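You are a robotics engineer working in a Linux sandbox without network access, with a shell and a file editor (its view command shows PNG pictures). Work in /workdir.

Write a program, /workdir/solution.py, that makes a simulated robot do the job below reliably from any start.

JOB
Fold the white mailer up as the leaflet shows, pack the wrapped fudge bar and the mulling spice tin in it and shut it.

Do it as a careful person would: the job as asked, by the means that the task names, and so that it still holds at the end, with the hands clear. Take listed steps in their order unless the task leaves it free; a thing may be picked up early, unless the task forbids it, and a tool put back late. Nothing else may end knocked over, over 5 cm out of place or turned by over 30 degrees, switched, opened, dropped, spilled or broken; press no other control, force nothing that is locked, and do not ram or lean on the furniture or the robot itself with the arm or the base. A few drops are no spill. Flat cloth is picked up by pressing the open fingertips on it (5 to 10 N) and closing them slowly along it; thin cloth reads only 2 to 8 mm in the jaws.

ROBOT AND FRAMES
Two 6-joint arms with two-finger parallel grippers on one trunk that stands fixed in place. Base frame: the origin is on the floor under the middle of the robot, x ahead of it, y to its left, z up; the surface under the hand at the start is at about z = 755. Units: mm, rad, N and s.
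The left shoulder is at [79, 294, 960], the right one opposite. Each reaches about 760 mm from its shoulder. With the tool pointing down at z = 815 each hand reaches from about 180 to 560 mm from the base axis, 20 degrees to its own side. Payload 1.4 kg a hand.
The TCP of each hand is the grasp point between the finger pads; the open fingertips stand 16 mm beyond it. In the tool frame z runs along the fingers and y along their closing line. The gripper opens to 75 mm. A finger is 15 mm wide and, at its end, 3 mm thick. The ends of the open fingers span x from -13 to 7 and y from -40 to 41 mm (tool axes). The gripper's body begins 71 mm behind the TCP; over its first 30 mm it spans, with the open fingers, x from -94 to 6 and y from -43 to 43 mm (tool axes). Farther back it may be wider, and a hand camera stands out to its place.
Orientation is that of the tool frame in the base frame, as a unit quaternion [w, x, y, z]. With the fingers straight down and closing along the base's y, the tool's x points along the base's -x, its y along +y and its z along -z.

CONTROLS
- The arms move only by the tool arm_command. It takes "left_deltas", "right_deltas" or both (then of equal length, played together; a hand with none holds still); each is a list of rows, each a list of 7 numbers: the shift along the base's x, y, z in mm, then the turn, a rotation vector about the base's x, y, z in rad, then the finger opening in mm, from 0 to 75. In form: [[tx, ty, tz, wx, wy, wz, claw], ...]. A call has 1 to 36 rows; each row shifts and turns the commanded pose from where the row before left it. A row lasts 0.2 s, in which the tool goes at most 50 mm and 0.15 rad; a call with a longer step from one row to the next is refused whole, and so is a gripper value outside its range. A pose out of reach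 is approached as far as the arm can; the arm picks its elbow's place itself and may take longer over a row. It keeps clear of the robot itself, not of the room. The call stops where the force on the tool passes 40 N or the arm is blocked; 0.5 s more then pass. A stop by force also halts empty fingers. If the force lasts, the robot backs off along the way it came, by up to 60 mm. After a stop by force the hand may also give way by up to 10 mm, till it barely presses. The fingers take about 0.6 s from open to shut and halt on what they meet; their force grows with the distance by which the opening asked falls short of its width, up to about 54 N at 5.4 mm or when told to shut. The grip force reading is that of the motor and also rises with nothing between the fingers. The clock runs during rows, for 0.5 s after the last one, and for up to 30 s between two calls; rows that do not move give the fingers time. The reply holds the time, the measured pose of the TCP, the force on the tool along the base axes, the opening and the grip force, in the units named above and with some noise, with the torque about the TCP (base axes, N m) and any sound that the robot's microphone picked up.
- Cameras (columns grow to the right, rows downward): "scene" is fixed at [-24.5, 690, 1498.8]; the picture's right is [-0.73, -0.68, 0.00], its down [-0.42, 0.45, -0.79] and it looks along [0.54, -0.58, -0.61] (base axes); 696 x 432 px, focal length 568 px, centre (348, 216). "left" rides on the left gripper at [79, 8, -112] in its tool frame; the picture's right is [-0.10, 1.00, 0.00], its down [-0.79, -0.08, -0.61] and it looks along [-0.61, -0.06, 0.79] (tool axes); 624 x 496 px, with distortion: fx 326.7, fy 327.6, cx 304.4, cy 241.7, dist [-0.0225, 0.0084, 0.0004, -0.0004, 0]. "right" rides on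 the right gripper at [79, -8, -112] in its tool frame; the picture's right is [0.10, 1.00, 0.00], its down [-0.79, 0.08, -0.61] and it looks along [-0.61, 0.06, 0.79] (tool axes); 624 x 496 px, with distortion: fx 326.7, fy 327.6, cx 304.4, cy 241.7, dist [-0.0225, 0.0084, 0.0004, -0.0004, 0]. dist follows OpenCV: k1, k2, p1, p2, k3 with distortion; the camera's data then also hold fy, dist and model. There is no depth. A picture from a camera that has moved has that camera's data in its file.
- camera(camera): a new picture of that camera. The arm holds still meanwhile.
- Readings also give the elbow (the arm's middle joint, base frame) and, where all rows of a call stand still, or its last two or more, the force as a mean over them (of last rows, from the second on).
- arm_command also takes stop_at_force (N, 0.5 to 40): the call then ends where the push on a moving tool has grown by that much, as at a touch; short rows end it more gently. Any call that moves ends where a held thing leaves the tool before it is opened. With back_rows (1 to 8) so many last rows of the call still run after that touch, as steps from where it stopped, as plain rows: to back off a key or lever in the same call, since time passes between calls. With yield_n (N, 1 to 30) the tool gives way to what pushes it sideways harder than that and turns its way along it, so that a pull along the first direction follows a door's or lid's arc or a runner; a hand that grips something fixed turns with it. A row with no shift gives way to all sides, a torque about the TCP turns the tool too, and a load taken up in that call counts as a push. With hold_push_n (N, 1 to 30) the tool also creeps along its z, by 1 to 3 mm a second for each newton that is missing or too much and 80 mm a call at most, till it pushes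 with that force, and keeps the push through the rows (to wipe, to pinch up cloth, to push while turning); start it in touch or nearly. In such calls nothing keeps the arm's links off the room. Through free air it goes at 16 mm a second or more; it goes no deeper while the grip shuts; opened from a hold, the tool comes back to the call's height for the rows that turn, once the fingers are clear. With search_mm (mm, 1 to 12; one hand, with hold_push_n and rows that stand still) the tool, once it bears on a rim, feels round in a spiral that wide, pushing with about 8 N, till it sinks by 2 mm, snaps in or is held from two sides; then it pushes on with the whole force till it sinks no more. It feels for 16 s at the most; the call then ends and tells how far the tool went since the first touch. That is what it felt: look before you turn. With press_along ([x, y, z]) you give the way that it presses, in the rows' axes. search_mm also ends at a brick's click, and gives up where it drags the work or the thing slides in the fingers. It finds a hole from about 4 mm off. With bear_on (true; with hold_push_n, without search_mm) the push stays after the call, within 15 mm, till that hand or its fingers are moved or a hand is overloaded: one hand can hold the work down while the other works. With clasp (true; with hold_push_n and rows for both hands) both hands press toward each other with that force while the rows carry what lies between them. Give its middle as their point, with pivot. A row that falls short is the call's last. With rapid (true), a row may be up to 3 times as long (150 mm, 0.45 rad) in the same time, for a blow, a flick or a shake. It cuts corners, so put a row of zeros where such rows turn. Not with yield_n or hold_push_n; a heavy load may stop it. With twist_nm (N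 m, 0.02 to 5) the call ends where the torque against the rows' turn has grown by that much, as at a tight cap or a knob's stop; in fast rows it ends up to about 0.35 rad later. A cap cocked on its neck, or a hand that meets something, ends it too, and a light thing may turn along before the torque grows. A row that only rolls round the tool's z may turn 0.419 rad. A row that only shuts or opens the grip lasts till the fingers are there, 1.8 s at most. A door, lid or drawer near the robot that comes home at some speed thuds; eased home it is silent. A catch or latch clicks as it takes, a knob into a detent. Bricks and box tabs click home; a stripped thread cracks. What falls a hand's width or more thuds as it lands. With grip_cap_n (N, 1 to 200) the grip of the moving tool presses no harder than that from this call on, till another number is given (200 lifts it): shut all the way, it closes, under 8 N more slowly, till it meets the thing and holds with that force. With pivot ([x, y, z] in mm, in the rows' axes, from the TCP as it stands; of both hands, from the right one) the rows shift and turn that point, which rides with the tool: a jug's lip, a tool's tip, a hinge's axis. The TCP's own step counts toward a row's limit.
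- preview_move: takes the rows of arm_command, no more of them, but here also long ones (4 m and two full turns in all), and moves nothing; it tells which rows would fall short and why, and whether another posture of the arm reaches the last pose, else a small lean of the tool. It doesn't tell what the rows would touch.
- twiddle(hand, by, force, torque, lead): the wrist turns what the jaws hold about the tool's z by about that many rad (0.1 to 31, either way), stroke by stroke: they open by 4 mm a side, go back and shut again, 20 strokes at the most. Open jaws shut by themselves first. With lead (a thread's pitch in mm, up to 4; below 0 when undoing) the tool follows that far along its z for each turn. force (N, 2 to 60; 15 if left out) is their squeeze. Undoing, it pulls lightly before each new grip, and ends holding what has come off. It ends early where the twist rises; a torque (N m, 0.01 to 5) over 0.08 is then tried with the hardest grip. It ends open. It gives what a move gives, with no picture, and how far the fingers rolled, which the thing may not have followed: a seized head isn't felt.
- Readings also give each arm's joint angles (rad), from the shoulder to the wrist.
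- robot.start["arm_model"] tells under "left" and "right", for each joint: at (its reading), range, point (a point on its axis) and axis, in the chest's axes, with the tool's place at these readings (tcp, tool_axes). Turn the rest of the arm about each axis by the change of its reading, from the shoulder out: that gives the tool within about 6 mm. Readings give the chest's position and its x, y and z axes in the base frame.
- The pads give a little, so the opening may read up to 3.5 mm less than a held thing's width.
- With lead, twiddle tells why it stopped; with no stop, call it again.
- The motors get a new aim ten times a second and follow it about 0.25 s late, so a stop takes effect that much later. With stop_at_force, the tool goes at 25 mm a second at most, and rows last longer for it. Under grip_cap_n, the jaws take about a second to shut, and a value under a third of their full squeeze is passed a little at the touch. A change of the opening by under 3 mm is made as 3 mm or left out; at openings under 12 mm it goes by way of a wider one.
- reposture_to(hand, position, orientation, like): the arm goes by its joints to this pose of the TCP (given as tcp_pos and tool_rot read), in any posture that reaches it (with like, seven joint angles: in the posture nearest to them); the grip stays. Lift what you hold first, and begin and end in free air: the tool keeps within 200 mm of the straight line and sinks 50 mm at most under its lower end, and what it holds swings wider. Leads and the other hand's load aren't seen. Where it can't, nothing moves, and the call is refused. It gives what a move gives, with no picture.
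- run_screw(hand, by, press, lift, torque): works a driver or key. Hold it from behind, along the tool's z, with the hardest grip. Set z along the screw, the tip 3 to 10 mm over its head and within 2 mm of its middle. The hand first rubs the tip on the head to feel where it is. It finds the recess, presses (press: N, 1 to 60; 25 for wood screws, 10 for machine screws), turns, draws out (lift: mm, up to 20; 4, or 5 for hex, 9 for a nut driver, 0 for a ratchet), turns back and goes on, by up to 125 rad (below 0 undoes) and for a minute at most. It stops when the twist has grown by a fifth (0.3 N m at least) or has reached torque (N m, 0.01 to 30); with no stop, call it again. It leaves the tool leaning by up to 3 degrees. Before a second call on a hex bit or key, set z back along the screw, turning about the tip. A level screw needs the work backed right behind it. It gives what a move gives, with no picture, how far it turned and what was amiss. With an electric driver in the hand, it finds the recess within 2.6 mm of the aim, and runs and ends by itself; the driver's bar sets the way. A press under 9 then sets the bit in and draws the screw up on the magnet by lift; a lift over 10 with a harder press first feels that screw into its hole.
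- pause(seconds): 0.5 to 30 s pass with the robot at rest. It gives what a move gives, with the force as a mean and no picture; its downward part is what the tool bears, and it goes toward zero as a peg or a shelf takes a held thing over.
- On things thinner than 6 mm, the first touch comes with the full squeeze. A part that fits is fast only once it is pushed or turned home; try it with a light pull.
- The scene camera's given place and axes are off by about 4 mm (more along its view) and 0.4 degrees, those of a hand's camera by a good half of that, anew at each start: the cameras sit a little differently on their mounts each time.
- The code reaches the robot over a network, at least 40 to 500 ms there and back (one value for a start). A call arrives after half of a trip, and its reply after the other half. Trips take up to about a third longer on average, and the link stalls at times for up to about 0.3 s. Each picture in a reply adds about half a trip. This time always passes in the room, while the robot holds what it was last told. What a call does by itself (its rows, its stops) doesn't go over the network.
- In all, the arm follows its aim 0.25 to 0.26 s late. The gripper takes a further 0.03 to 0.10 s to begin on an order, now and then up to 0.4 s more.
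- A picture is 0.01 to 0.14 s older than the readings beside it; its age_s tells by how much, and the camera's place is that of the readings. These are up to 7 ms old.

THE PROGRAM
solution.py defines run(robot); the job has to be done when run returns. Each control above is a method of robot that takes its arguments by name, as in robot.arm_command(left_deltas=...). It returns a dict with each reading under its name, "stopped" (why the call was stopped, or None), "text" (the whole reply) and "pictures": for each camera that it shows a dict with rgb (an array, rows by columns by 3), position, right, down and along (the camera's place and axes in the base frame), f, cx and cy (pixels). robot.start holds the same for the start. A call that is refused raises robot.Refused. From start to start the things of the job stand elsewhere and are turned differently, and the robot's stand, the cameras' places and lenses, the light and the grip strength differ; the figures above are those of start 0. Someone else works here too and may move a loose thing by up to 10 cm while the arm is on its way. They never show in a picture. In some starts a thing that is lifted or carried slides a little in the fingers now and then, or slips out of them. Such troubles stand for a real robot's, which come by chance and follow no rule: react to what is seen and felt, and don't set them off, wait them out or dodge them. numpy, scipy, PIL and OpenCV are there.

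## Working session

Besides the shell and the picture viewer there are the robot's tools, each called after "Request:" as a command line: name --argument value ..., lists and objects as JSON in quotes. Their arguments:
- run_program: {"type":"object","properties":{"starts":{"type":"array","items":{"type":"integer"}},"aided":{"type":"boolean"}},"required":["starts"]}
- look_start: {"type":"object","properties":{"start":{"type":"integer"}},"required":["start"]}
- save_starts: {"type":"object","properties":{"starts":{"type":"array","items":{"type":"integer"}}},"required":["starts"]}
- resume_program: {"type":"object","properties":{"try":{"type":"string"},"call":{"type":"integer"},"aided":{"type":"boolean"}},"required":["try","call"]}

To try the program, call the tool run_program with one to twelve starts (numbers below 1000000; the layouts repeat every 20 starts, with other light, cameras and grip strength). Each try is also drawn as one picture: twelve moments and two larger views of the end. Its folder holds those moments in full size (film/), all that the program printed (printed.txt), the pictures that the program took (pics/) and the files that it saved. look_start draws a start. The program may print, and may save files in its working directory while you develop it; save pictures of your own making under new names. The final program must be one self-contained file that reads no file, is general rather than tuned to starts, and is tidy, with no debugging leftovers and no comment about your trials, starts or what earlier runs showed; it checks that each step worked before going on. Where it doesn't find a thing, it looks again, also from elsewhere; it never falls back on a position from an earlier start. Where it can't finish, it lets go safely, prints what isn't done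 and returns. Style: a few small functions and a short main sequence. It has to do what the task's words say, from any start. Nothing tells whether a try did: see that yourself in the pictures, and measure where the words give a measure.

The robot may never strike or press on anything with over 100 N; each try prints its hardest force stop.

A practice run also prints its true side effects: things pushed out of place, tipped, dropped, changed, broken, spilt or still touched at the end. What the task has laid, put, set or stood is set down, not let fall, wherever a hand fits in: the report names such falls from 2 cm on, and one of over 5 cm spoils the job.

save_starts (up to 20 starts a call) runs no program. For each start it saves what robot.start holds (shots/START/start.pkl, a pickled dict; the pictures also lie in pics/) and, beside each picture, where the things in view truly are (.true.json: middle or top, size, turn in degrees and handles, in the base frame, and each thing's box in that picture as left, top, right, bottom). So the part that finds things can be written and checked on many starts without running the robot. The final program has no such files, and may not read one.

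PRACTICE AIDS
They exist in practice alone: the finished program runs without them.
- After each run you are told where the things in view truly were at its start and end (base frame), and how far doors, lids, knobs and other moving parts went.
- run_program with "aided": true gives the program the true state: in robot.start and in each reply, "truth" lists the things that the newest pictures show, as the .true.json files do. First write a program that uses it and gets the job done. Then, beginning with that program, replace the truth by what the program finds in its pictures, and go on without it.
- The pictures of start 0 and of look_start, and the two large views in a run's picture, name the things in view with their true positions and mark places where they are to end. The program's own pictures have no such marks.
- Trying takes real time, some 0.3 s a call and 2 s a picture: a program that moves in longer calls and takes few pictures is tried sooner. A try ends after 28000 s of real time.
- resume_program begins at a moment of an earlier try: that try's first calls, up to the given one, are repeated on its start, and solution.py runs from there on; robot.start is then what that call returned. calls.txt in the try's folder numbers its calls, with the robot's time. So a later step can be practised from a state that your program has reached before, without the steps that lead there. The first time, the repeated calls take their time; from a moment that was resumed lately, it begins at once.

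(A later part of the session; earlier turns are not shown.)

```bash
cd /workdir && sed -n 1,330p src/c_steps.py
```

```text
# ---------------------------------------------------------------- holding the mailer

@contextmanager
def leaning(b, s, pose, force, grip):
    """Keep a hand pressed down on the mailer meanwhile."""
    b.go(s, At(shift(z=50) @ pose, grip=grip), shift(z=7) @ pose)
    b.go(s, pose, At(pose, down(force)), step=5)
    yield
    pose = b.aim(s)
    b.go(s, pose, shift(z=70) @ pose)
    park(b, s)


@contextmanager
def holding_floor(b, s):
    """Keep a hand pressed on the floor of the mailer, between its front and back walls."""
    pose = hand(s, (-5, 22, 3), -90, 35)
    above = shift(0, s * 40, 90) @ pose
    b.go(s, At(above, grip=20), shift(z=8) @ pose)
    b.go(s, *[At(shift(z=8) @ pose, grip=75)] * 3, pose, At(pose, down(20)), step=5)
    yield
    pose = b.aim(s)
    b.go(s, pose, *[At(shift(z=6) @ pose, grip=20)] * 4, above)
    park(b, s)


@contextmanager
def holding_front(b, s):
    """Grip the front wall, set it upright, bring the mailer to the work place by it and keep it down there."""
    def grip_at(angle):
        return panel_poses({'front': angle})['front'] @ rigid(ry(-90), (-98, s * 41, 1.5)) @ hand(s, (0, 0, 0), -90, 45)
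    pose = grip_at(b.angles['front'])
    b.go(s, At(shift(-12, s * 70, 100) @ pose, grip=32), withdrawn(pose, 50), pose)
    b.grip(s, 0)
    require(b.arms[s].width > 0.7, 'the front wall is not between the fingers')
    b.mailer, b.angles['front'] = WORK_PLACE, 88
    b.go(s, grip_at(88), step=8)
    b.settle(s)
    b.go(s, At(grip_at(88), down(8)))
    yield
    pose = b.aim(s)
    b.go(s, pose, *[At(pose, grip=30)] * 4, withdrawn(pose, 50), shift(-12, s * 70, 100) @ pose)
    park(b, s)


def drag(b, goal, loose={}):
    """Slide the blank to a place on the table, with both hands pressed on its side flaps."""
    poses = {s: hand(s, (-15, 170, 3), -90, 22) for s in SIDES}
    for _ in range(5):
        b.move({s: [At(shift(z=60) @ pose, grip=0)] for s, pose in poses.items()}, step=45)
        b.approach(LEFT, shift(z=60) @ poses[LEFT], loose)
        way = inv(b.mailer) @ goal
        if np.linalg.norm(way[:3, 3]) < 12 and abs(yaw_of(way)) < 4:
            return
        ends = {s: blend(np.eye(4), way, 1.35) @ pose for s, pose in poses.items()}
        pushes = {s: down(6) + 2.7 * unit((ends[s] - poses[s])[:3, 3]) for s in SIDES}
        b.move({s: [shift(z=7) @ pose] for s, pose in poses.items()})
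        b.move({s: [pose, At(pose, down(6)), At(pose, pushes[s]), At(ends[s], pushes[s]), At(ends[s], down(3))]
                for s, pose in poses.items()}, step=12)
        b.move({s: [end, shift(z=30) @ end] for s, end in ends.items()})
        b.mailer = goal
    raise Stuck('the mailer does not slide')


# ---------------------------------------------------------------- front and back walls

def spring(angle, rest):
    """The torque (N mm) with which the crease of the front or back wall resists."""
    return 6 * np.clip(angle - rest, 0, 0.3 * angle + 12)


def peel(b, name, crease, out, length, behind, yaw, pitch, force):
    """Bend a flat panel up a little: one fingertip leans behind its crease, the other hooks its edge, the hand tips."""
    out, width = vec(*out, 0), length + behind
    wide = min(75, width + 9)

    def at(angle, span, grip=None, force=0, lever=1, height=0):
        R = turn(angle * np.cross(out, (0, 0, 1)))
        middle = vec(*crease, CARD + height) - behind * out + R @ out * span / 2
        return At(rigid(R, middle) @ hand(LEFT, (0, 0, 0), yaw, pitch), down(force), grip, -lever * R @ out * span / 2)
    b.approach(LEFT, at(-4, wide, wide, height=40))
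    b.go(LEFT, at(-4, wide, height=8))
    b.settle(LEFT)
    b.go(LEFT, at(-4, wide), at(-4, wide, force=4, lever=0), at(-4, wide, force=force, lever=0.4), step=4)
    b.go(LEFT, *[at(-4, width, length - 6, force, 0.4)] * 7, grip_cap_n=12)
    for angles in ((4, 12, 20), (29, 38)):
        b.go(LEFT, *[at(a, width - 1 - a / 10, force=force) for a in angles])
    b.wait(4)
    b.go(LEFT, at(30, width - 6, wide, 5), at(23, wide, force=1), at(19, wide, height=8), grip_cap_n=FREE_GRIP)
    b.go(LEFT, shift(*4 * out[:2], 40) @ b.aim(LEFT))
    b.angles[name] = 16


def from_side(x, y, z):
    """The left hand laid over to its side, so that its fingers can reach in under a panel."""
    return hand(LEFT, (x, y, z), roll=-52)


def raise_lid(b):
    """Get a fingertip under the lid, by way of its left wing, and swing it up so that the back wall stays half raised."""
    def under(angle, rest=0, y=None):
        radius, R = np.interp(angle, (10, 55, 85), (112, 105, 95)), ry(-angle)
        y = y or np.interp(angle, (10, 70), (82, 72))
        force = (spring(angle, rest) + 30 * R[0, 0]) / radius * R[:, 2] + (0, -1.5 * max(0, 1 - angle / 80), 0)
        return At(from_side(*(R @ (radius, y, -2) + (54, 0, 4))), force)
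    survey(b, LEFT, {'back': (0, 70)})
    if b.angles['back'] < 25:
        drag(b, shift(312, 30, TABLE))
        park(b, RIGHT)
        if b.angles['left wing'] < 10:
            peel(b, 'left wing', (176, 77.3), (0, 1), 53.7, 12, 0, 20, 22)
        b.go(LEFT, At(hand(LEFT, (170, 150, 70), 0, 10, -25), grip=0))
        with leaning(b, RIGHT, hand(RIGHT, (-10, 30, 3), -80, 35), 15, 0):
            b.approach(LEFT, from_side(170, 160, 35), {'left wing': (0, 45)})
            require(b.angles['left wing'] >= 10, 'the left wing stays flat')
            b.go(LEFT, from_side(170, 142, 9))
            b.settle(LEFT)
            b.go(LEFT, from_side(170, 130, 5), At(from_side(168, 84, 5), (0, -2, 0)), step=6)
            b.go(LEFT, *[under(a) for a in range(5, 97, 7)], step=8)
            b.wait(2)
            b.go(LEFT, *[under(a, 50, 78) for a in range(85, 40, -10)], under(33, y=100).pose, under(33, y=180).pose, step=12)
            b.go(LEFT, hand(LEFT, (60, 220, 110), -45, 15, -25))
        b.angles['back'] = 42
        survey(b, LEFT, {'back': (0, 70), 'left wing': (0, 45)})
    require(b.angles['back'] >= 25, 'the lid stays flat')


def fold_front(b):
    """Push the front wall up and far enough over that it springs back to upright."""
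    def at(angle, rest, gap=0, lift=0):
        over, torque = np.interp(angle, (80, 100), (0, 1)), 0.75 * spring(angle, rest)
        edge = np.maximum(on_panel('front', (-116, -55, 0), {'front': angle})[0] + (-1 - gap, 0, lift - 12), (-999, -999, 3))
        face, normal = on_panel('front', (-104, -55, -2), {'front': angle})
        pose = rigid(ry(np.interp(angle, (20, 100), (-25, -10))), edge + over * (face - edge)) @ hand(LEFT, (0, 0, 0), -90, 28)
        return At(pose, (1 - over) * vec(min(5, torque / 62 / np.sin(np.radians(angle))), 0, 0) + over * normal * torque / 50, 0)
    loose = {'front': (0, 100), 'back': (20, 70)}
    survey(b, LEFT, loose)
    if b.angles['front'] < 10:
        drag(b, shift(x=12) @ WORK_PLACE, {'back': (20, 70)})
        park(b, RIGHT)
        peel(b, 'front', (-54, 50), (-1, 0), 62, 6, -90, 10, 18)
        survey(b, LEFT, loose)
    rest = b.angles['front']
    require(rest >= 10, 'the front wall stays flat')
    if rest < 74:
        b.go(LEFT, at(rest, rest, 12, 60))
        with leaning(b, RIGHT, hand(RIGHT, (-10, 160, 3), -90, 38), 22, 75):
            b.go(LEFT, at(rest, rest, 12, 20))
            b.settle(LEFT)
            b.go(LEFT, at(rest, rest, 12), step=4)
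            for angles in np.split(np.linspace(rest, 135, 16), 4):
                b.go(LEFT, *[at(a, rest) for a in angles], step=6)
            b.go(LEFT, At(at(150, rest).pose, (3, 0, -12)))
            b.wait(10)
            b.go(LEFT, at(135, 85), at(120, 85), at(100, 85), at(85, 85, 5), at(75, 85, 10, 60), step=10)
            park(b, LEFT)
        b.angles.update({'front': 87, 'left front ear': -11, 'right front ear': -11})
        survey(b, LEFT, loose)
    require(b.angles['front'] >= 74, 'the front wall does not stand')


def fold_back(b):
    """Push the back wall over by the lid, far enough that it springs back to upright."""
    def at(angle, rest, y=70):
        radius, torque = np.interp(angle, (30, 90), (88, 80)), 0.75 * spring(angle, rest)
        point, normal = on_panel('lid', (54 + radius, y, -2.5), {'back': angle, 'lid': torque * (1 - 61 / radius) / 5.4})
        return At(from_side(*point), torque / radius * (normal - np.interp(angle, (70, 95), (0.35, 0)) * ry(90) @ normal))
    loose = {'front': (55, 100), 'back': (20, 100)}
    survey(b, LEFT, loose)
    rest = b.angles['back']
    if rest < 72:
        drag(b, shift(x=-3) @ WORK_PLACE)
        park(b, LEFT, RIGHT)
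        with leaning(b, RIGHT, hand(RIGHT, (5, 192, 3), -90, 38), 22, 75):
            b.go(LEFT, At(hand(LEFT, (60, 200, 100), -45, 15, -25), grip=0), from_side(122, 172, 22), from_side(122, 78, 22))
            b.go(LEFT, *[at(a, rest) for a in np.linspace(rest - 3, 132, 12)], step=12)
            b.go(LEFT, At(at(149, rest).pose, (-3, 0, -12)))
            b.wait(10)
            b.go(LEFT, *[at(a, 85) for a in (135, 120, 110, 100, 85, 68)], step=10)
            b.go(LEFT, at(68, 85, 190), hand(LEFT, (40, 230, 110), -45, 15, -25))
        b.angles.update({'back': 84, 'left back ear': -9, 'right back ear': -9})
        survey(b, LEFT, loose)
    require(b.angles['back'] >= 72, 'the back wall does not stand')


# ---------------------------------------------------------------- ears and side walls

WALLS = {'front': (55, 100), 'back': (55, 100)}
ENDS = {1: 'back', -1: 'front'}


def flatten_wing(b):
    """Twist the left wing, by which the lid was lifted, back out of the hand's way."""
    def at(angle, **others):
        wing = panel_poses({**b.angles, **others, 'left wing': angle})['left wing']
        return wing @ rigid(ry(90), (172, 103.3, 1.5)) @ hand(LEFT, (0, 0, 0), -90, 40)
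    pose = at(b.angles['left wing'])
    b.go(LEFT, At(withdrawn(pose, 60), grip=40), pose)
    b.grip(LEFT, 0, 20)
    b.go(LEFT, at(-14, back=88, lid=0), step=8)
    b.wait(3)
    pose = at(0, back=88, lid=0)
    b.go(LEFT, pose, *[At(pose, grip=40)] * 3, withdrawn(pose, 60), grip_cap_n=FREE_GRIP)
    b.angles['left wing'] = 0


def fold_ear(b, s, end):
    """Push an ear in with the shut fingers, far enough that it springs back to square."""
    name = part(s, ENDS[end] + ' ear')

    def at(angle, rest, gap=0):
        lever = np.interp(angle, (0, 45), (43, 34))
        point, normal = on_panel(name, (end * 80, s * (85.3 + lever), -gap), {**b.angles, name: angle})
        point += (end * np.interp(angle, (0, 60, 110, 160), (11 + 3 * end, 2, 0, -2.5)),
                  s * np.interp(angle, (0, 60, 120, 160), (0, 5, 5, 1)), 0)
        roll = np.interp(angle, (10, 60), (24, 18)) if end > 0 else -5
        pose = shift(*point) @ hand(s, (0, 0, 0), -90, np.interp(angle, (0, 60), (46, 43)), roll)
        return At(pose, normal * np.clip(1.4 * (angle - rest), 0, 25 + angle / 4) / lever)
    rest = b.angles[name]
    pose = at(rest, rest, 9).pose
    b.go(s, At(hand(s, (0, 200, 90), -90, 35), grip=0), shift(0, s * 50, 35) @ pose, shift(0, s * 35, 5) @ pose, pose)
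    b.settle(s)
    for angles in np.split(np.linspace(rest, 145 + 4 * end, 15), 3):
        b.go(s, *[at(a, rest) for a in angles], step=8)
    b.wait(8)
    b.go(s, *[at(a, 95) for a in (135, 120, 100, 80)], step=8)
    b.go(s, shift(0, s * 70, 25) @ b.aim(s))
    b.angles[name] = 89


def fold_ears(b, s):
    ears = {end: part(s, name + ' ear') for end, name in ENDS.items()}
    loose = {**WALLS, **{name: (-20, 120) for name in ears.values()}}
    survey(b, -s, WALLS)
    with holding_floor(b, -s):
        survey(b, s, {**loose, part(s, 'wing'): (-5, 40)})
        if s == LEFT and b.angles['left wing'] > 10:
            flatten_wing(b)
        for end, name in ears.items():
            if b.angles[name] < 78:
                survey(b, s, WALLS)
                fold_ear(b, s, end)
        park(b, s)
    survey(b, s, loose)
    require(all(b.angles[name] >= 78 for name in ears.values()), f'the {SIDES[s]} ears do not stay in')


def right_back_wall(b, s):
    """Draw the back wall upright by its ear."""
    name = part(s, 'back ear')

    def at(wall, ear):
        now, square = (panel_poses({'back': w, name: e})[name] for w, e in ((wall, ear), (90, 90)))
        return now @ inv(square) @ hand(s, (22, 85.3, 36), 0, 37)
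    pose = at(b.angles['back'], b.angles[name])
    b.go(s, hand(s, (-30, 130, 150), -40, 30), At(withdrawn(pose, 70), grip=34), pose)
    b.grip(s, 0, 20)
    b.go(s, at((b.angles['back'] + 91) / 2, 90), At(at(91, 90), down(2)), step=6)
    b.go(s, *[At(at(91, 90), grip=34)] * 4, withdrawn(at(91, 90), 70), hand(s, (-30, 130, 150), -40, 30), grip_cap_n=FREE_GRIP)
    b.angles['back'] = 87


def roll_side(b, s):
    """Lift a side flap and roll it over the ears; the other hand tips the mailer to let a finger under it.
    A flap that has sprung half open is taken between the open fingers instead."""
    def at(total):
        outer = min(90, total * np.interp(total, (0, 120), (0.8, 0.75)))
        angles = {part(s, 'outer'): outer, part(s, 'top'): (total - outer) / 2, part(s, 'inner'): (total - outer) / 2}
        lever, depth = np.interp(total, (60, 120, 180, 270), (48, 45, 42, 40)), np.interp(total, (0, 180, 240), (2.5, 2, 0))
        (x, y, z), normal = on_panel(part(s, 'inner'), (0, s * (155.6 + lever), -depth), angles)
        grip = np.interp(total, (140, 175, 200, 235, 270), (0, 58, 58, 44, 12))
        pose = hand(s, (x, s * y, max(z, 6)), 0, np.interp(total, (10, 70), (0, 30)), np.interp(total, (20, 100, 180), (-52, -38, 0)))
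        return At(pose @ shift(y=s * grip / 2), normal * np.interp(total, (0, 30, 120, 200, 270), (0, 0.8, 1.5, 2.5, 0)), grip)
    if b.angles[part(s, 'outer')] < 25:
        holder = b.aim(-s)
        b.go(s, At(hand(s, (0, 255, 70), roll=-52), grip=0), hand(s, (0, 245, 10), roll=-52))
        b.settle(s)
        b.go(-s, holder, about(vec(0, -s * 88, 0), rx(s * 9)) @ holder, step=6)
        b.go(s, hand(s, (0, 203, 8), roll=-52), at(15).pose, step=10)
        b.go(-s, holder, At(holder, down(8)), step=6)
        b.go(s, *[at(total) for total in np.linspace(25, 240, 23)], step=10)
    else:
        b.go(s, At(hand(s, (0, 160, 130), 0, 30, -40), grip=75), hand(s, (0, 140, 58), 0, 30, -40))
        b.go(s, hand(s, (0, 62, 58), 0, 30, -40), *[at(total) for total in (210, 220, 230, 240)], step=8)
    b.angles.update({part(s, 'outer'): 51, part(s, 'top'): 50, part(s, 'inner'): 66})


def seat_tabs(b, s):
    """Squeeze the double wall shut while lifting it, then stroke it down till both its tabs have clicked home."""
    def at(z, y=85.3, force=0, grip=None):
        return At(hand(s, (0, y, z), 0, 30), down(force), grip)
    b.clicks = 0
    b.go(s, at(32, 82, grip=30), at(36, 84, grip=22), step=2)
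    for squeeze in (5, 8, 4, 10, 6):
        b.go(s, *[at(36, grip=15)] * 2, at(41), *[at(43, grip=0)] * 3, step=2, grip_cap_n=FREE_GRIP)
        if b.arms[s].width < 6.5:
            break
        b.go(s, *[at(40)] * 3, grip_cap_n=squeeze)
        b.go(s, at(26, force=4 + 1.5 * squeeze), step=2)
        if b.clicks >= 2:
            b.angles.update({'front': 88, 'back': 89, part(s, 'front ear'): 90, part(s, 'back ear'): 90,
                             part(s, 'outer'): 90, part(s, 'top'): 82, part(s, 'inner'): 98})
            break
    b.go(s, *[at(28, grip=30)] * 4, at(100), hand(s, (-30, 130, 150), -40, 30), grip_cap_n=FREE_GRIP)


def lock_side(b, s):
    name = part(s, 'outer')
    loose = {**WALLS, name: (0, 92)}
    survey(b, -s, WALLS)
    with holding_front(b, -s):
        survey(b, s, loose)
        if b.angles['back'] < 80 and b.angles[name] < 25:
            right_back_wall(b, s)
            survey(b, s, loose)
        if b.angles[name] <= 80:
            roll_side(b, s)
            seat_tabs(b, s)
        survey(b, s, {**loose, part(s, 'inner'): (-50, 105)})
    require(b.angles[name] > 80, f'the {SIDES[s]} side wall does not lock')


# ---------------------------------------------------------------- packing

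def level(pose):
    return rigid(rz(yaw_of(pose)), pose[:3, 3])
```

```bash
cd /workdir && sed -n '331,$p' src/c_steps.py
```

```text
def corners(item, pose):
    return apply(pose, [(i * item.size[0] / 2, j * item.size[1] / 2, 0) for i in SIDES for j in SIDES])[:, :2].T


def look_inside(b, item):
    """The item's pose in the room if it lies in the mailer, and whether it leaves room for the rest there."""
    s = item.side
    view = b.approach(s, At(hand(s, (-20, 70, 130), -90, 15), grip=75))
    pose = spot(view, item, b.mailer @ shift(z=CARD), 60)
    park(b, s)
    if pose is None:
        return None, False
    x, y = corners(item, inv(b.mailer) @ pose)
    return pose, x.min() > -49 and x.max() < 58 and (s * y).min() > -1 and (s * y).max() < 75


def look_on_table(b, item, x, y):
    s = item.side
    b.go(s, At(inv(b.mailer) @ hand(s, (x, y, TABLE + 180), pitch=10), grip=0), step=45)
    return spot(b.look(s), item, shift(x + 60, s * y, TABLE), 230)


def find(b, item):
    """The item's pose in the room. Look near where it was last seen first, then from the other places."""
    places = [(450, 330), (350, 330), (280, 260), (440, 440)]
    if item in b.last_seen:
        places.sort(key=lambda place: distance(shift(place[0] + 40, item.side * place[1], TABLE), b.last_seen[item]))
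    for place in places:
        pose = look_on_table(b, item, *place)
        if pose is not None:
            b.last_seen[item] = pose
            return pose
    raise Stuck(f'the {item.name} is not in sight')


def easier_way_round(b, s, pose):
    """Of the two ways to take an item at a pose in the room, the one that leaves the arm's joints more play."""
    arm = b.arms[s]

    def play(pose):
        q = arm.q
        try:
            for f in np.linspace(0.2, 1, 5):
                q = arm.joints_for(blend(arm.tool(arm.q) @ TIP, pose @ GRASP, f), q)
        except Stuck:
            return -1
        return np.min([q - arm.limits[:, 0], arm.limits[:, 1] - q])
    return max(pose, pose @ rigid(rz(180)), key=play)


def pick(b, item, pose):
    """Home in on the item, which was seen at a pose in the room, and grip it softly. Gives its pose in the mailer's frame."""
    s, width = item.side, item.size[1]
    pose, height = inv(b.mailer) @ easier_way_round(b, s, level(pose)), 70
    for _ in range(6):
        b.go(s, At(shift(-0.3 * height * pose[0, 0], -0.3 * height * pose[1, 0], height) @ pose @ GRASP, grip=75))
        b.settle(s)
        seen = spot(b.look(s), item, b.mailer @ pose, 50)
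        require(seen is not None, f'the {item.name} is not where it was seen')
        seen = inv(b.mailer) @ level(seen)
        seen = min(seen, seen @ rigid(rz(180)), key=lambda turned: abs(yaw_of(inv(pose) @ turned)))
        steady, pose = distance(seen, pose) < 8 and abs(yaw_of(inv(pose) @ seen)) < 8, seen
        if steady and height < 70:
            break
        height = 28 if steady else 70
    b.go(s, At(pose @ GRASP, grip=width + 16), At(pose @ GRASP, down(2)), step=6)
    b.go(s, *[At(pose @ GRASP, down(1), width + 8)] * 2)
    b.grip(s, 0, 5, rows=6)
    require(holds(b, item), f'the {item.name} is not between the fingers')
    return pose


def holds(b, item):
    return abs(b.arms[item.side].width - item.size[1]) < 5


def set_down(b, item, tips):
    """Lower the item till it rests, with the fingertips at that pose, let go of it and lift the hand."""
    s = item.side
    b.go(s, shift(z=5) @ tips, At(tips, down(2)), step=6)
    b.go(s, *[At(tips, grip=item.size[1] + 7)] * 4, grip_cap_n=FREE_GRIP)
    b.go(s, shift(z=25) @ tips, shift(z=100) @ tips @ shift(x=15), step=12)


def clear_work_place(b, item):
    """If the item lies where the mailer and the hands will need room, move it outward, just above the table."""
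    s, pose = item.side, find(b, item)
    x, y = corners(item, pose)
    if np.any((x < 490) & (s * y < 285)):
        pose = pick(b, item, pose)
        goal = shift(*b.mailer[:3, :3].T @ (0, s * 360 - (b.mailer @ pose)[1, 3], 0)) @ pose
        b.go(s, shift(z=10) @ pose @ GRASP, shift(z=10) @ goal @ GRASP, step=15)
        kept = holds(b, item)
        set_down(b, item, goal @ GRASP)
        require(kept, f'the {item.name} has slipped')
        b.last_seen[item] = b.mailer @ goal
    park(b, s)


def hold_on_item(b, item, view):
    """The fingertips' pose in the frame of the item that they carry, as the picture shows it."""
    require(holds(b, item), f'the {item.name} has slipped')
    tips = b.mailer @ b.tips(item.side)
    seen = spot(view, item, tips @ inv(GRASP), 25, vec(3, 3, 5, 2, 10, 3))
    if seen is None:
        return GRASP
    return min(inv(seen) @ tips, rigid(rz(180)) @ inv(seen) @ tips, key=lambda hold: np.linalg.norm(turn_of(hold @ inv(GRASP))))


def carry_in(b, item, pose):
    """Carry the item from its pose to its place in the mailer; if the mailer is lost from sight, put it back."""
    s, goal, origin = item.side, shift(3, item.side * 30, CARD), b.mailer @ pose
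    beside = shift(-25, s * 240, 95) @ GRASP
    b.go(s, shift(z=20) @ pose @ GRASP, shift(z=75) @ pose @ GRASP, beside, shift(x=-25, z=90) @ goal @ GRASP, step=25)
    try:
        hold = hold_on_item(b, item, b.approach(s, shift(z=75) @ goal @ GRASP))
    except Stuck:
        if holds(b, item):
            b.go(s, beside, shift(z=75) @ inv(b.mailer) @ origin @ GRASP, step=25)
            set_down(b, item, inv(b.mailer) @ origin @ GRASP)
        raise
    b.go(s, shift(z=40) @ goal @ hold, step=10)
    b.settle(s)
    set_down(b, item, goal @ hold)
    park(b, s)


def pack(b, item):
    survey(b, item.side)
    pose, in_place = look_inside(b, item)
    if not in_place:
        carry_in(b, item, pick(b, item, find(b, item) if pose is None else pose))
        require(look_inside(b, item)[1], f'the {item.name} does not lie in its place')


# ---------------------------------------------------------------- shutting the lid

def fold_flap(b):
    """The right hand holds the lid while the left pushes the tuck flap over; its crease is stiff till it breaks in."""
    def at(angle, force=0, gap=0):
        depth = gap + np.interp(angle, (30, 90), (4, 0))
        point, normal = on_panel('flap', (266, 38, -depth), {'back': 89, 'flap': angle})
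        return At(hand(LEFT, point, -90, 58), force * normal, 0)
    loose = {'lid': (-12, 20), 'flap': (-25, 100)}
    survey(b, LEFT, loose)
    if b.angles['flap'] < 62:
        lid = panel_poses({'back': 89})['lid'] @ rigid(ry(90), (150, -62, 1.5)) @ hand(RIGHT, (0, 0, 0), -90, 72)
        start = at(min(0, b.angles['flap']), gap=14)
        path = [at(a, np.interp(a, (0, 30, 60, 90), (0, 5, 5, 3.5))) for a in range(0, 126, 5)]
        b.move({s: [hand(s, (20, 230, 160), -90, 55)] for s in SIDES})
        b.move({RIGHT: [At(withdrawn(lid, 110), grip=34), lid], LEFT: [shift(0, 90, 10) @ start.pose, start]})
        b.settle(LEFT)
        b.grip(RIGHT, 0)
        b.move({LEFT: path, RIGHT: [At(lid, -p.force * (0.7, 1, 0)) for p in path]}, step=5)
        b.wait(4)
        b.move({LEFT: [at(105, 2), at(85, 0.7), at(62)], RIGHT: [lid]}, step=8)
        b.move({LEFT: [shift(0, 130, 15) @ b.aim(LEFT)], RIGHT: [At(lid, grip=34)] * 4 + [withdrawn(lid, 110)]})
        park(b, LEFT, RIGHT)
        b.angles['flap'] = 72
        survey(b, LEFT, loose)
    require(b.angles['flap'] >= 62, 'the tuck flap does not stay bent')


def fold_wing(b, s):
    """Push a wing in by its edge, then pinch it flat against the lid, so that it springs back to square."""
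    name = part(s, 'wing')

    def front_tip(x, y, yaw=-90, grip=50):
        return At(hand(s, (x, y, 105), yaw, 75) @ shift(y=s * grip / 2), grip=grip)

    def at(angle, rest):
        load = np.interp(angle, (60, 105), (3.5, 0)) * (rest < 90)
        (x, y, _), normal = on_panel(name, (157, s * 114.3, 0), {'back': 89.5 + load, 'lid': load, name: angle})
        force = normal * np.interp(angle - rest, (0, 30, 110, 140), (0, 1.8, 2.5, 0))
        return front_tip(x, s * y, grip=np.interp(angle, (120, 150), (66, 58)) - x)._replace(force=force)
    loose = {'lid': (-12, 20), name: (-10, 115)}
    survey(b, -s)
    with holding_front(b, -s):
        survey(b, s, loose)
        b.go(s, At(hand(s, (30, 220, 140), -90, 55), grip=50), front_tip(80, 170, -75), front_tip(80, 104, -75))
        b.settle(s)
        b.go(s, front_tip(50, 104, -75), front_tip(7, 101, -75), step=5)
        for angles in np.split(np.linspace(70, 158, 10), 2):
            b.go(s, *[at(a, 0) for a in angles], step=8)
        b.wait(6)
        b.go(s, *[at(a, 93) for a in (140, 120, 100, 85)], step=8)
        b.go(s, shift(y=s * 80) @ b.aim(s))
        park(b, s)
    b.angles[name] = 92
    survey(b, s, loose)
    require(b.angles[name] >= 85, f'the {name} does not stay in')


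def astride(front, rear):
    """The left hand's pose and opening that put its fingertips on two points."""
    across = rear - front
    return hand(LEFT, (front + rear) / 2, -90, 25, np.degrees(np.arctan2(across[2], across[0]))), np.linalg.norm(across)


def push_lid(lid, force, grip, slope=0, lever=69, gap=0):
    """The rear fingertip on the back of the lid."""
    point, normal = on_panel('lid', (115 + lever, 0, -gap), {'back': 89.5, 'lid': lid})
    return At(astride(point - ry(-slope) @ (grip, 0, 0), point)[0], force * normal, grip)


def pinch_lid(lid, flap, rest, gap=0):
    """One fingertip on the lid and one on its flap, with the force that keeps both bent."""
    angles = {'back': 89.5, 'lid': lid, 'flap': flap}
    (front, on_flap), (rear, on_lid) = on_panel('flap', (251, 0, -gap), angles), on_panel('lid', (184, 0, 0), angles)
    flap_force = 3.8 * (flap - rest) / 31
    lid_force = max(0.2, (np.interp(lid, (50, 62), (110, 170)) - flap_force * (31 + 105 * np.cos(np.radians(flap)))) / 69)
    pose, grip = astride(front, rear)
    return At(pose, lid_force * on_lid + flap_force * on_flap, grip)


def tuck_flap(b):
    """With the lid half down, bend the flap under and steer it in behind the front wall."""
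    rest, extra = b.angles['flap'], np.zeros(3)
    for stretch in (((47, rest, 14), (47, rest, 9), (47, rest, 4), (47, rest + 10, 0), (47, 90, 0)),
                    ((47, 97, 0), (47, 104, 0)), ((47, 110, 0), (47, 116, 0)), ((49, 116, 0), (51, 116, 0)),
                    ((55, 116, 0), (59, 116, 0)), ((63, 116, 0), (67, 116, 0)), ((68, 116, 0),)):
        path = [pinch_lid(lid, flap, rest, gap) for lid, flap, gap in stretch]
        b.go(LEFT, *[at._replace(force=at.force + extra) for at in path], step=6)
        extra = np.clip(extra + b.trail(LEFT) * (0.2, 0, 0.3), -4, 4)
    return path[-1].grip


def shut_lid(b):
    rim = hand(RIGHT, (0, 85.5, 64), -90, 50)
    survey(b, LEFT, {'lid': (-12, 20), 'flap': (50, 100)})
    b.go(RIGHT, At(shift(0, -60, 50) @ rim, grip=64))
    b.approach(RIGHT, shift(0, -20, 30) @ rim)
    b.settle(RIGHT)
    with leaning(b, RIGHT, rim, 10, 64):
        start = push_lid(0, 0, 74, lever=89, gap=6)
        b.sight(LEFT, {})
        b.go(LEFT, At(shift(0, 110, 70) @ start.pose, grip=74), shift(z=55) @ start.pose)
        b.settle(LEFT)
        b.go(LEFT, start, *[push_lid(lid, force, 74, lever=89) for lid, force in ((0, 0), (10, 1.6), (25, 2.4))], step=6)
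        b.go(LEFT, push_lid(35, 2.2, 74, -3, 89), push_lid(42, 2, 74, -8, 79), push_lid(49, 2, 74, -9), step=6)
        grip = tuck_flap(b)
        b.go(LEFT, *[push_lid(lid, force, grip + 3.1 * k, slope) for k, (lid, force, slope) in enumerate(
            ((70, 4, 26), (72, 4, 18), (74, 4, 11), (77, 4, 5), (80, 4, 0), (85, 5, -2), (91, 8, -4)))], step=6)
        b.wait(5)
        b.go(LEFT, b.aim(LEFT), shift(z=50) @ b.aim(LEFT))
        park(b, LEFT)
    b.angles.update(lid=90, flap=89)
    survey(b, LEFT, {'lid': (30, 92), 'flap': (50, 120)})
    require(b.angles['lid'] > 84, 'the lid does not stay shut')


# ---------------------------------------------------------------- the job

STEPS = (('find the mailer', find_mailer),
         ('find the fudge bar', partial(clear_work_place, item=FUDGE)),
         ('find the spice tin', partial(clear_work_place, item=TIN)),
         ('raise the lid', raise_lid),
         ('fold the front wall up', fold_front),
         ('fold the back wall up', fold_back),
         ('fold the left ears in', partial(fold_ears, s=LEFT)),
         ('fold the right ears in', partial(fold_ears, s=RIGHT)),
         ('lock the left side wall', partial(lock_side, s=LEFT)),
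         ('lock the right side wall', partial(lock_side, s=RIGHT)),
         ('pack the fudge bar', partial(pack, item=FUDGE)),
         ('pack the spice tin', partial(pack, item=TIN)),
         ('fold the tuck flap', fold_flap),
         ('fold the left wing', partial(fold_wing, s=LEFT)),
         ('fold the right wing', partial(fold_wing, s=RIGHT)),
         ('shut the lid', shut_lid))


def attempt(b, step, tries=4):
    """Do a step, which checks its own result. After a failure let go and begin it anew."""
    for _ in range(tries):
        try:
            step(b)
            return True
        except (Stuck, b.robot.Refused) as trouble:
            print('Trouble:', trouble)
            let_go(b)
    return False


def run(robot):
    b = Bench(robot)
    for k, (_, step) in enumerate(STEPS):
        if not attempt(b, step):
            print('Not done:', '; '.join(what for what, _ in STEPS[k:]))
            return
    print('The mailer is folded, packed and shut.')
```

```bash
cd /workdir && cat o.sh && cat tmp/calls.py && cat sheet.py && ./o.sh 065 104 8 | cut -c1-220 | head -70
```

```text
#!/bin/bash
# o.sh run start from_step [to_step]
sed -n "/STEP $3 /,/STEP $((${4:-99}+1)) /p" /workdir/runs/$(printf %03d $1)_start$2/out.txt | grep -v '^END' | sed -E 's/; the commanded pose.*//; s/heard: //' | cut -c1-${W:-150}
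import sys; sys.path.insert(0,'/workdir')
import sheet,numpy as np,sol
from dev import *
np.set_printoptions(precision=0,suppress=True,linewidth=200)
show=sys.argv[2].split() if len(sys.argv)>2 else []
for run,lo,hi in eval(sys.argv[1]):
    print(run)
    for c in sheet.load(run,'calls'):
        if lo<=c['n']<=hi:
            r=c['reply']; o=[]
            for s,h in sol.SIDES.items():
                if h+'_deltas' in c['kw']: o.append(f"{h[0].upper()}{c['tips'][s][:3,3]} tr{(c['aim'][s]-c['tips'][s])[:3,3]} w{r[h+'_width']:.1f}/{c['kw'][h+'_deltas'][-1][-1]:.0f} F{r[h+'_finger_force']:.0f}")
            if o: print(c['n'],c['at'].split(':')[0][:9]+':'+c['at'].split(':')[1],*o,*[x for x in brief(r.get('truth')).split() if x.split('=')[0] in show or x[0] in 'My' and 'M' in show],'CLICK'*r['text'].count('click'),'STOP' if r['stopped'] else '')
import sys,pickle,cv2,numpy as np,glob
def sheet(ims,cols=4,w=480,out='tmp/a.png'):
    ts=[]
    for tag,im in ims:
        h=int(w*496/624); t=np.zeros((h,w,3),np.uint8); f=min(w/im.shape[1],h/im.shape[0])
        r=cv2.resize(im,None,fx=f,fy=f,interpolation=cv2.INTER_AREA if f<1 else cv2.INTER_CUBIC)[:h,:w]; t[:r.shape[0],:r.shape[1]]=r
        cv2.putText(t,tag,(4,16),0,.55,(0,255,255),1,cv2.LINE_AA); ts.append(t)
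    while len(ts)%cols: ts.append(ts[0]*0)
    cv2.imwrite(out,np.vstack([np.hstack(ts[i:i+cols]) for i in range(0,len(ts),cols)]))
def folder(n):
    n,*s=str(n).split('_'); return glob.glob(f"/workdir/runs/{int(n):03d}_start{s[0] if s else '*'}")[0]
def load(n,f='log'): return pickle.load(open(folder(n)+f'/{f}.pkl','rb'))
if __name__=='__main__':
    log=load(sys.argv[1]); idx=eval(sys.argv[2]) if len(sys.argv)>2 and sys.argv[2]!='all' else range(len(log))
    sheet([(f"{i} {log[i]['cam']} {log[i]['tag']}",log[i]['pic']['rgb'][...,::-1].copy()) for i in idx],*map(int,sys.argv[3:]))sed: can't read /workdir/runs/053_start104/out.txt: No such file or directory
```

```bash
cd /workdir && cat devrun.py
```

```text
"""Development wrapper round sol.py: logs estimates against the truth, keeps pictures and checkpoints."""
import sys,pickle,glob,copy,traceback,inspect,time
sys.path.insert(0,'/workdir')
import numpy as np, sol
from sheet import folder
from dev import things,angles_of,ab,brief
np.set_printoptions(precision=0,suppress=True,linewidth=200)
def where():
    f=inspect.currentframe()
    while f:
        if f.f_code.co_filename.endswith('sol.py') and f.f_code.co_name not in('go','move','play','grip','approach','park','survey','look','sight','settle','wait'): return f'{f.f_code.co_name}:{f.f_lineno}'
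        f=f.f_back
def state(b): return copy.deepcopy({k:v for k,v in b.__dict__.items() if k!='robot'})
class Spy:
    def __init__(s,robot,n=0): s._r=robot; s.start=robot.start; s.Refused=robot.Refused; s.n=n; s.log=[]; s.calls=[]; s.last=robot.start; s.truth=robot.start.get('truth'); s.bench=None
    def __getattr__(s,name):
        def f(**kw):
            r=getattr(s._r,name)(**kw); s.n+=1; w=where()
            if r.get('truth'): s.truth=r['truth']
            if name=='camera':
                p=r['pictures'][kw['camera']]
                s.log.append(dict(tag=f'{s.n} {w}',cam=kw['camera'],pic=p,truth=r.get('truth'),state=state(s.bench)))
            else:
                s.last=r; s.calls.append(dict(n=s.n,at=w,kw=kw,reply={k:v for k,v in r.items() if k not in('pictures',)}))
                if r.get('stopped'): print('  STOP',s.n,w,r['stopped'][:90])
                for l in r['text'].split('\n'):
                    if any(k in l.lower() for k in('heard','short','reach')): print('  TEXT',s.n,w,l[-100:])
            return r
        return f
FIT=[]; CHEAT=[]
def true_place(t):
    m=[x for x in things(t) if x['name']=='white mailer']
    return sol.rigid(sol.rz(m[0]['yaw']+90),(*m[0]['centre'][:2],sol.TABLE)) if m else None
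def cheat(b,s,loose,sight):
    """True angles; the place from the picture, begun at the true one plus the last offset."""
    view=b.look(s); t=b.robot.truth; b.angles={**b.angles,**angles_of(t)}; P=true_place(t); look=b.look; arm=b.arms[s]; bias=arm.bias
    first=not hasattr(b,'off')
    if P is not None and not first: b.mailer=b.off@P
    G=b.mailer; b.look=lambda s: view
    sp=sol.search_place; sol.search_place=lambda view,camera,angles,span: sp(view,camera,angles,16)
    try:
        sight(b,s,{})
        if not first and (sol.distance(b.mailer,G)>11 or abs(sol.yaw_of(sol.inv(G)@b.mailer))>4): FIT.append('FAR'); b.mailer=G; arm.bias=bias
        elif P is not None: b.off=sol.shift(*(b.mailer-P)[:3,3])
    except sol.Stuck: FIT.append('NONE')
    finally: del b.look; sol.search_place=sp
    return view
def hook():
    fit,sight,spot,hear,cal=sol.fit_mailer,sol.Bench.sight,sol.spot,sol.Bench.hear,sol.calibrate
    def fit2(*a,**k): r=fit(*a,**k); FIT.append(f'{r[2]:.2f}'); return r
    def sight2(b,s,loose,*a,**k):
        del FIT[:]; old=b.mailer
        try: return cheat(b,s,loose,sight) if CHEAT else sight(b,s,loose,*a,**k)
        finally:
            t=b.robot.truth; A=angles_of(t); m=[x for x in things(t) if x['name']=='white mailer']; L=b.robot.log[-1]; L.update(loose=loose,after=state(b))
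            d=sol.inv(old)@b.mailer
            e=f"err{b.mailer[0,3]-m[0]['centre'][0]:.0f},{b.mailer[1,3]-m[0]['centre'][1]:.0f},{sol.yaw_of(b.mailer)-m[0]['yaw']-90:.0f}" if m else ''
            off=[k for k in sol.PANELS if k in loose or (k in A and abs(A[k]-b.angles[k])>12)]
            print(f" #{len(b.robot.log)-1} {b.robot.n} {where()} {'LR'[s<0]} {' '.join(FIT)} M{b.mailer[0,3]:.0f},{b.mailer[1,3]:.0f},{sol.yaw_of(b.mailer):.0f} d{d[0,3]:.0f},{d[1,3]:.0f} {e} h{b.arms[s].bias[2]:.0f}",*[f"{ab(k)}{'=' if k in loose else '!'}{b.angles[k]:.0f}"+(f'/{A[k]:.0f}' if k in A else '') for k in off])
    def spot2(view,item,*a,**k):
        r=spot(view,item,*a,**k); b=B[0]; T=[x for x in things(b.robot.truth) if item.name in x['name']]; b.robot.log[-1].update(spot=(item.name,a,r,view.pose))
        print(f" #{len(b.robot.log)-1} {b.robot.n} {where()} {item.name}",None if r is None else f'{r[:3,3]} y{sol.yaw_of(r):.0f}','true',*[f"{np.array(x['centre'])} y{x['yaw']} t{x.get('tilt')}" for x in T]); return r
    def hear2(b,r):
        hear(b,r); c=b.robot.calls[-1]; c.update(tips={s:b.tips(s) for s in sol.SIDES},aim={s:b.aim(s) for s in sol.SIDES},push={s:b.arms[s].push for s in sol.SIDES})
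    def cal2(b,s): r=cal(b,s); len(s)==8 and print(' calib',*FIT,f'rms {r:.2f}',np.degrees([a.offsets for a in b.arms.values()]).round(1).tolist(),*[a.bias for a in b.arms.values()],b.mailer[:2,3]); return r
    sol.fit_mailer,sol.Bench.sight,sol.spot,sol.Bench.hear,sol.calibrate=fit2,sight2,spot2,hear2,cal2
B=[]
def film(names,rows,cams):
    """Cut the moves of these functions into short calls, with a picture after each."""
    play=sol.Bench.play
    def play2(b,aims,**o):
        w=where()
        if w.split(':')[0] not in names or getattr(b,'_in',0): return play(b,aims,**o)
        n=len(next(iter(aims.values()))); k=-(-n//rows); cuts=np.linspace(0,n,k+1).round().astype(int)
        for i,j in zip(cuts,cuts[1:]):
            b._in=1
            try: play(b,{s:a[i:j] for s,a in aims.items()},**o)
            finally: b._in=0
            for c in cams: b.robot.camera(camera=sol.SIDES[{'own':1,'other':-1}[c]*list(aims)[0]] if c in('own','other') else c)
            print(f"   ~{len(b.robot.log)-len(cams)} {w}",*[f"{'LR'[s<0]}{b.aim(s)[:3,3]} tr{b.trail(s)} w{b.arms[s].width:.0f}/{b.arms[s].grip:.0f}" for s in aims],'|',' '.join(x for x in brief(b.robot.truth).split() if not SHOW or any(x.startswith(p) for p in SHOW)))
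    sol.Bench.play=play2
SHOW=[]
def main(robot,resume=None,until=99,tries=None,snap=(),rows=6,cams=('scene',),show='',cheating=False,steps=0):
    """resume: (run, step number)"""
    out=sys.stdout; sys.stdout=open('out.txt','w',buffering=1); hook(); film(snap,rows,cams); SHOW[:]=show.split(); CHEAT[:]=[1]*cheating; first=0; t0=time.time()
    if resume:
        cks=[(r[1],*pickle.load(open(folder(r[0])+f'/ck_{r[1]}.pkl','rb'))) for r in ([resume] if isinstance(resume,tuple) else resume)]
        first,n,st=min(cks,key=lambda c:sum(np.abs(a.reading[:3,3]-robot.start[a.name+'_tcp_pos']).sum() for a in c[2]['arms'].values()))
        if steps: until=first+steps-1
        for a in st['arms'].values():
            if hasattr(a,'rising'): a.lag=np.zeros(6); a.way=2.*a.rising-1; del a.rising
        b=sol.Bench.__new__(sol.Bench); b.__dict__.update(st); b.robot=spy=Spy(robot,n)
    else: spy=Spy(robot); b=sol.Bench(spy)
    spy.bench=b; B.append(b); res='all done'
    try:
        for k,(what,step) in list(enumerate(sol.STEPS))[first:until+1]:
            pickle.dump((spy.n,state(b)),open(f'ck_{k}.pkl','wb')); print(f"STEP {k} {what} call {spy.n} t{spy.last['time_s']:.0f} real{time.time()-t0:.0f}")
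            if not sol.attempt(b,step,**({'tries':tries} if tries else {})): res=f'FAILED {k} {what}'; break
        else: pickle.dump((spy.n,state(b)),open(f'ck_{k+1}.pkl','wb'))
    except Exception: traceback.print_exc(file=sys.stdout); res='CRASH'
    print('END',res,spy.n,brief(spy.truth)); pickle.dump(spy.log,open('log.pkl','wb')); pickle.dump(spy.calls,open('calls.pkl','wb')); sys.stdout=out; print(res)
```

```bash
cd /workdir && ./o.sh 65 104 8 | head -70; ./o.sh 65 111 8 | head -30
```

```text
STEP 8 lock the left side wall call 242 t518 real854
 #42 244 lock_side:1101 R 0.80 0.79 M369,1,7 d1,-2 err6,1,-0 h3 front=74/75 back=64/65
 #43 252 lock_side:1103 L 0.77 0.77 M379,-1,-0 d-6,-1 err2,2,-0 h5 front=88/88 back=65/67 LO=1/0
 #44 258 lock_side:1106 L 0.74 0.73 M380,-1,-0 d1,0 err3,2,-0 h5 front=85/88 back=80/82 LO=0
 #45 284 lock_side:1110 L 0.81 0.74 M380,-0,-1 d-1,1 err5,4,0 h2 front=88/89 back=80/80 LO=51 LI=61/73
Trouble: the left side wall does not lock
 #46 290 lock_side:1101 R 0.75 0.76 M382,-2,-0 d3,-1 err6,1,-0 h3 front=87/88 back=79/80 LT!50/35 LI!61/73
 #47 298 lock_side:1103 L 0.74 0.82 M384,3,1 d-1,3 err5,4,-0 h1 front=87/88 back=78/79 LO=51
  STOP 302 seat_tabs:1086 stopped in row 3 (left hand): the held thing left the tool
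 #48 321 lock_side:1110 L 0.78 0.78 M382,5,1 d-2,1 err4,5,-0 h1 front=88/88 back=79/80 LO=52 LI=62/75
Trouble: the left side wall does not lock
 #49 327 lock_side:1101 R 0.75 0.72 M384,2,1 d1,-3 err6,2,-0 h3 front=87/88 back=79/80 LT!50/33 LI!62/75
 #50 335 lock_side:1103 L 0.78 0.80 M381,3,-0 d-4,3 err3,4,-0 h1 front=88/88 back=79/79 LO=51 LI!62/75
 #51 356 lock_side:1110 L 0.76 0.79 M380,6,-0 d-1,3 err4,4,-0 h0 front=88/89 back=80/81 LO=51 LI=63/76
Trouble: the left side wall does not lock
STEP 8 lock the left side wall call 256 t564 real836
 #45 258 lock_side:1101 R 0.81 0.81 M361,-6,7 d1,-2 err0,3,-0 h4 front=74/75 back=64/65
 #46 266 lock_side:1103 L 0.82 0.82 M383,0,1 d-2,0 err-1,6,1 h4 front=88/88 back=65/66 LO=0/0
 #47 272 lock_side:1106 L 0.81 0.81 M385,-0,0 d1,-0 err1,7,0 h3 front=87/88 back=79/81 LO=0
 #48 298 lock_side:1110 L 0.84 M385,-1,-0 d1,-1 err0,7,-0 h2 front=88/89 back=78/79 LO=50 LI=62/72
Trouble: the left side wall does not lock
 #49 304 lock_side:1101 R 0.74 0.74 M385,-7,-0 d0,-6 err0,-1,-0 h3 front=86/88 back=78/78 LT!50/37
 #50 312 lock_side:1103 L 0.85 M386,4,0 d1,4 err0,6,0 h1 front=87/88 back=76/77 LO=50
  STOP 316 seat_tabs:1086 stopped in row 3 (left hand): the held thing left the tool
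 #51 335 lock_side:1110 L 0.80 0.82 M381,5,0 d-5,1 err0,6,0 h1 front=88/89 back=80/80 LO=50 LI=64/73
Trouble: the left side wall does not lock
 #52 341 lock_side:1101 R 0.77 0.77 M383,0,0 d2,-5 err2,2,0 h5 front=88/88 back=79/80 LT!50/37
 #53 349 lock_side:1103 L 0.88 M383,2,0 d-2,2 err-1,5,0 h1 front=87/88 back=78/78 LO=50
 #54 370 lock_side:1110 L 0.82 M381,5,0 d-2,3 err1,7,0 h0 front=88/89 back=79/79 LO=51 LI=64/73
Trouble: the left side wall does not lock
```

```bash
cd /workdir && for s in 102 105 106 107 109 110 117; do echo == $s; ./o.sh 65 $s 8 9 | grep -v "1101\|^STEP 10"; done | cut -c1-140
```

```text
== 102
STEP 8 lock the left side wall call 243 t505 real784
 #46 252 lock_side:1103 L 0.82 M382,3,0 d-3,3 err9,10,1 h4 front=87/88 back=67/68 LO=0
 #47 258 lock_side:1106 L 0.83 M382,3,0 d-0,-0 err9,10,1 h3 front=88/88 back=83/85 LO=0
  STOP 266 seat_tabs:1086 stopped in row 3 (left hand): the held thing left the tool
  TEXT 270 seat_tabs:1090 click, click
 #48 273 lock_side:1110 L 0.83 M384,4,0 d1,1 err10,11,0 h1 front=87/88 back=87/88 LO=90 LI=53/98
STEP 9 lock the right side wall call 275 t580 real920
 #50 284 lock_side:1103 R 0.72 0.70 M382,-5,-0 d-3,-5 err8,6,1 h2 front=85/88 back=87/88 LI!53/98 RO=1
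  STOP 293 seat_tabs:1086 stopped in row 3 (right hand): the held thing left the tool
  TEXT 297 seat_tabs:1090 click, click
 #51 300 lock_side:1110 R 0.79 0.79 M382,-7,-1 d-1,-2 err8,6,1 h-1 front=88/89 back=89/89 LI!53/98 RO=90 RI=53/97
== 105
STEP 8 lock the left side wall call 229 t514 real845
 #41 239 lock_side:1103 L 0.79 0.79 M385,2,0 d0,2 err-3,3,0 h1 front=87/88 back=63/65 LO=1/0
 #42 245 lock_side:1106 L 0.78 0.78 M386,2,0 d1,-0 err-3,3,0 h1 front=87/88 back=82/84 LO=1
  STOP 254 seat_tabs:1086 stopped in row 3 (left hand): the held thing left the tool
  TEXT 258 seat_tabs:1090 click, click
 #43 261 lock_side:1110 L 0.78 0.60 M389,3,0 d2,1 err-1,4,0 h-2 front=86/87 back=87/88 LO=90 LI=53/97
STEP 9 lock the right side wall call 263 t601 real1019
 #45 273 lock_side:1103 R 0.57 0.69 M390,-8,0 d5,-8 err1,-4,0 h8 front=85/88 back=87/88 LI!53/97 RO=2
  TEXT 284 seat_tabs:1090 click, click
 #46 287 lock_side:1110 R 0.75 0.75 M388,-7,-0 d-2,1 err-1,-1,1 h5 front=88/89 back=88/89 LI!53/97 RO=90 RI=52/98
== 106
STEP 8 lock the left side wall call 233 t451 real690
 #42 241 lock_side:1103 L 0.84 M383,3,0 d-2,3 err-1,-2,0 h3 front=87/88 back=69/70 LO=0
 #43 247 lock_side:1106 L 0.82 M384,4,0 d1,1 err0,-1,0 h4 front=87/88 back=84/86 LO=0
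  STOP 254 seat_tabs:1086 stopped in row 4 (left hand): the held thing left the tool
  TEXT 258 seat_tabs:1090 click, click
 #44 261 lock_side:1110 L 0.82 M385,4,0 d0,0 err-0,0,0 h1 front=87/88 back=87/88 LO=90 LI=53/97
STEP 9 lock the right side wall call 263 t518 real822
 #46 272 lock_side:1103 R 0.78 0.77 M383,-6,-0 d-2,-6 err-4,-5,-0 h5 front=85/88 back=87/88 LI!53/97 RO=1
  TEXT 283 seat_tabs:1090 click, click
 #47 286 lock_side:1110 R 0.72 0.72 M380,-9,-1 d-3,-3 err-3,-5,0 h2 front=86/89 back=88/89 LI!53/97 RO=90 RI=53/97
== 107
STEP 8 lock the left side wall call 239 t515 real792
 #42 249 lock_side:1103 L 0.81 0.80 M381,0,-1 d-4,0 err2,-3,-1 h5 front=85/88 back=66/68 LO=0/0
 #43 255 lock_side:1106 L 0.78 0.79 M385,2,-0 d4,2 err5,-1,-0 h7 front=86/87 back=87/88 LO=1
  STOP 264 seat_tabs:1086 stopped in row 3 (left hand): the held thing left the tool
  TEXT 268 seat_tabs:1090 click, click
 #44 271 lock_side:1110 L 0.82 M386,3,0 d1,1 err6,-0,-1 h4 front=86/87 back=88/88 LO=91 LI=52/97
STEP 9 lock the right side wall call 273 t593 real932
 #46 281 lock_side:1103 R 0.75 0.75 M385,-5,0 d-0,-5 err7,-4,0 h3 front=85/88 back=86/88 LI!52/97 RO=1
  STOP 290 seat_tabs:1086 stopped in row 4 (right hand): the held thing left the tool
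  STOP 292 seat_tabs:1086 stopped in row 3 (left hand): the force on the tool passed its limit at 40 N (the readings
Trouble: stopped in row 3 (left hand): the force on the tool passed its limit at 40 N (the readings are from after the stop)
 #49 310 lock_side:1103 R 0.70 0.76 M382,-7,-0 d-3,-7 err5,-4,-0 h1 front=88/88 back=87/88 LI!52/97 RO=49
  TEXT 316 seat_tabs:1090 click, click
 #50 319 lock_side:1110 R 0.79 0.79 M382,-9,-0 d0,-2 err5,-5,-0 h0 front=89/89 back=89/90 LI!52/97 RO=90 RI=54/98
== 109
STEP 8 lock the left side wall call 232 t552 real800
 #41 242 lock_side:1103 L 0.86 M381,-2,-0 d-4,-2 err-6,-0,-0 h2 front=88/88 back=69/71 LO=1/1
 #42 248 lock_side:1106 L 0.82 0.81 M383,-1,-0 d2,1 err-4,2,-0 h3 front=87/88 back=86/88 LO=1
  TEXT 262 seat_tabs:1090 click, click
 #43 265 lock_side:1110 L 0.81 0.78 M385,2,0 d2,3 err-3,3,0 h-1 front=87/87 back=87/88 LO=90 LI=53/99
STEP 9 lock the right side wall call 267 t646 real971
 #45 277 lock_side:1103 R 0.73 0.73 M386,-5,0 d1,-5 err-2,-2,0 h5 front=85/88 back=87/88 LI!53/99 RO=1
 #46 289 lock_side:1110 R 0.88 M386,-1,1 d0,3 err-1,-1,-0 h5 front=88/89 back=87/88 LI!53/99 RO=47 RI=7/5
Trouble: the right side wall does not lock
 #48 302 lock_side:1103 R 0.84 M385,-2,0 d-0,-2 err-4,1,0 h4 front=88/89 back=87/88 LI!53/99 RO=47
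  TEXT 308 seat_tabs:1090 click, click
 #49 311 lock_side:1110 R 0.82 M385,-6,-1 d-0,-3 err-3,-2,-1 h2 front=88/89 back=89/89 LI!53/99 RO=89 RI=54/94
== 110
STEP 8 lock the left side wall call 237 t474 real806
 #42 247 lock_side:1103 L 0.83 M384,-2,0 d-1,-2 err4,5,1 h4 front=87/88 back=71/72 LO=1/1
 #43 253 lock_side:1106 L 0.86 M385,-2,0 d0,0 err5,5,1 h4 front=87/88 back=84/85 LO=2
  TEXT 269 seat_tabs:1090 click, click
 #44 272 lock_side:1110 L 0.81 0.79 M385,0,0 d0,2 err5,5,1 h1 front=87/88 back=87/88 LO=90 LI=53/99
STEP 9 lock the right side wall call 274 t562 real972
 #46 284 lock_side:1103 R 0.68 0.67 M382,-4,0 d-3,-4 err-1,3,1 h3 front=86/88 back=88/88 LI!53/99 RO=-1
 #47 296 lock_side:1110 R 0.56 0.55 0.55 M383,-3,1 d1,1 err-1,1,1 h2 front=87/88 back=87/88 LI!53/99 RO=49 RI=65/6
Trouble: the right side wall does not lock
 #49 310 lock_side:1103 R 0.57 0.57 0.57 M383,-1,1 d-2,-1 err-2,3,2 h2 front=86/88 back=88/88 LI!53/99 RO=48 RI!65/6
  TEXT 316 seat_tabs:1090 click, click
 #50 319 lock_side:1110 R 0.74 0.76 M385,-2,1 d2,-1 err1,3,2 h1 front=89/89 back=89/89 LI!53/99 RO=90 RI=-2/96
== 117
STEP 8 lock the left side wall call 236 t534 real763
 #42 246 lock_side:1103 L 0.75 0.76 M385,-3,0 d0,-3 err3,-1,0 h3 front=84/88 back=68/68 LO=0/0
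 #43 252 lock_side:1106 L 0.72 0.71 M385,-3,-0 d0,0 err2,-0,-0 h3 front=85/88 back=83/84 LO=1/0
  TEXT 263 seat_tabs:1090 click, click
 #44 266 lock_side:1110 L 0.75 0.75 M387,-3,0 d2,0 err4,0,0 h0 front=87/88 back=88/88 LO=90/90 LI=53/98
STEP 9 lock the right side wall call 268 t617 real916
 #46 278 lock_side:1103 R 0.75 0.76 M382,0,1 d-3,0 err1,-2,0 h8 front=86/88 back=87/88 LI!53/98 RO=2/0
  TEXT 289 seat_tabs:1090 click, click
 #47 292 lock_side:1110 R 0.77 0.77 M385,0,0 d3,-0 err2,-2,0 h4 front=88/89 back=89/89 LI!53/98 RO=90 RI=54/96
```

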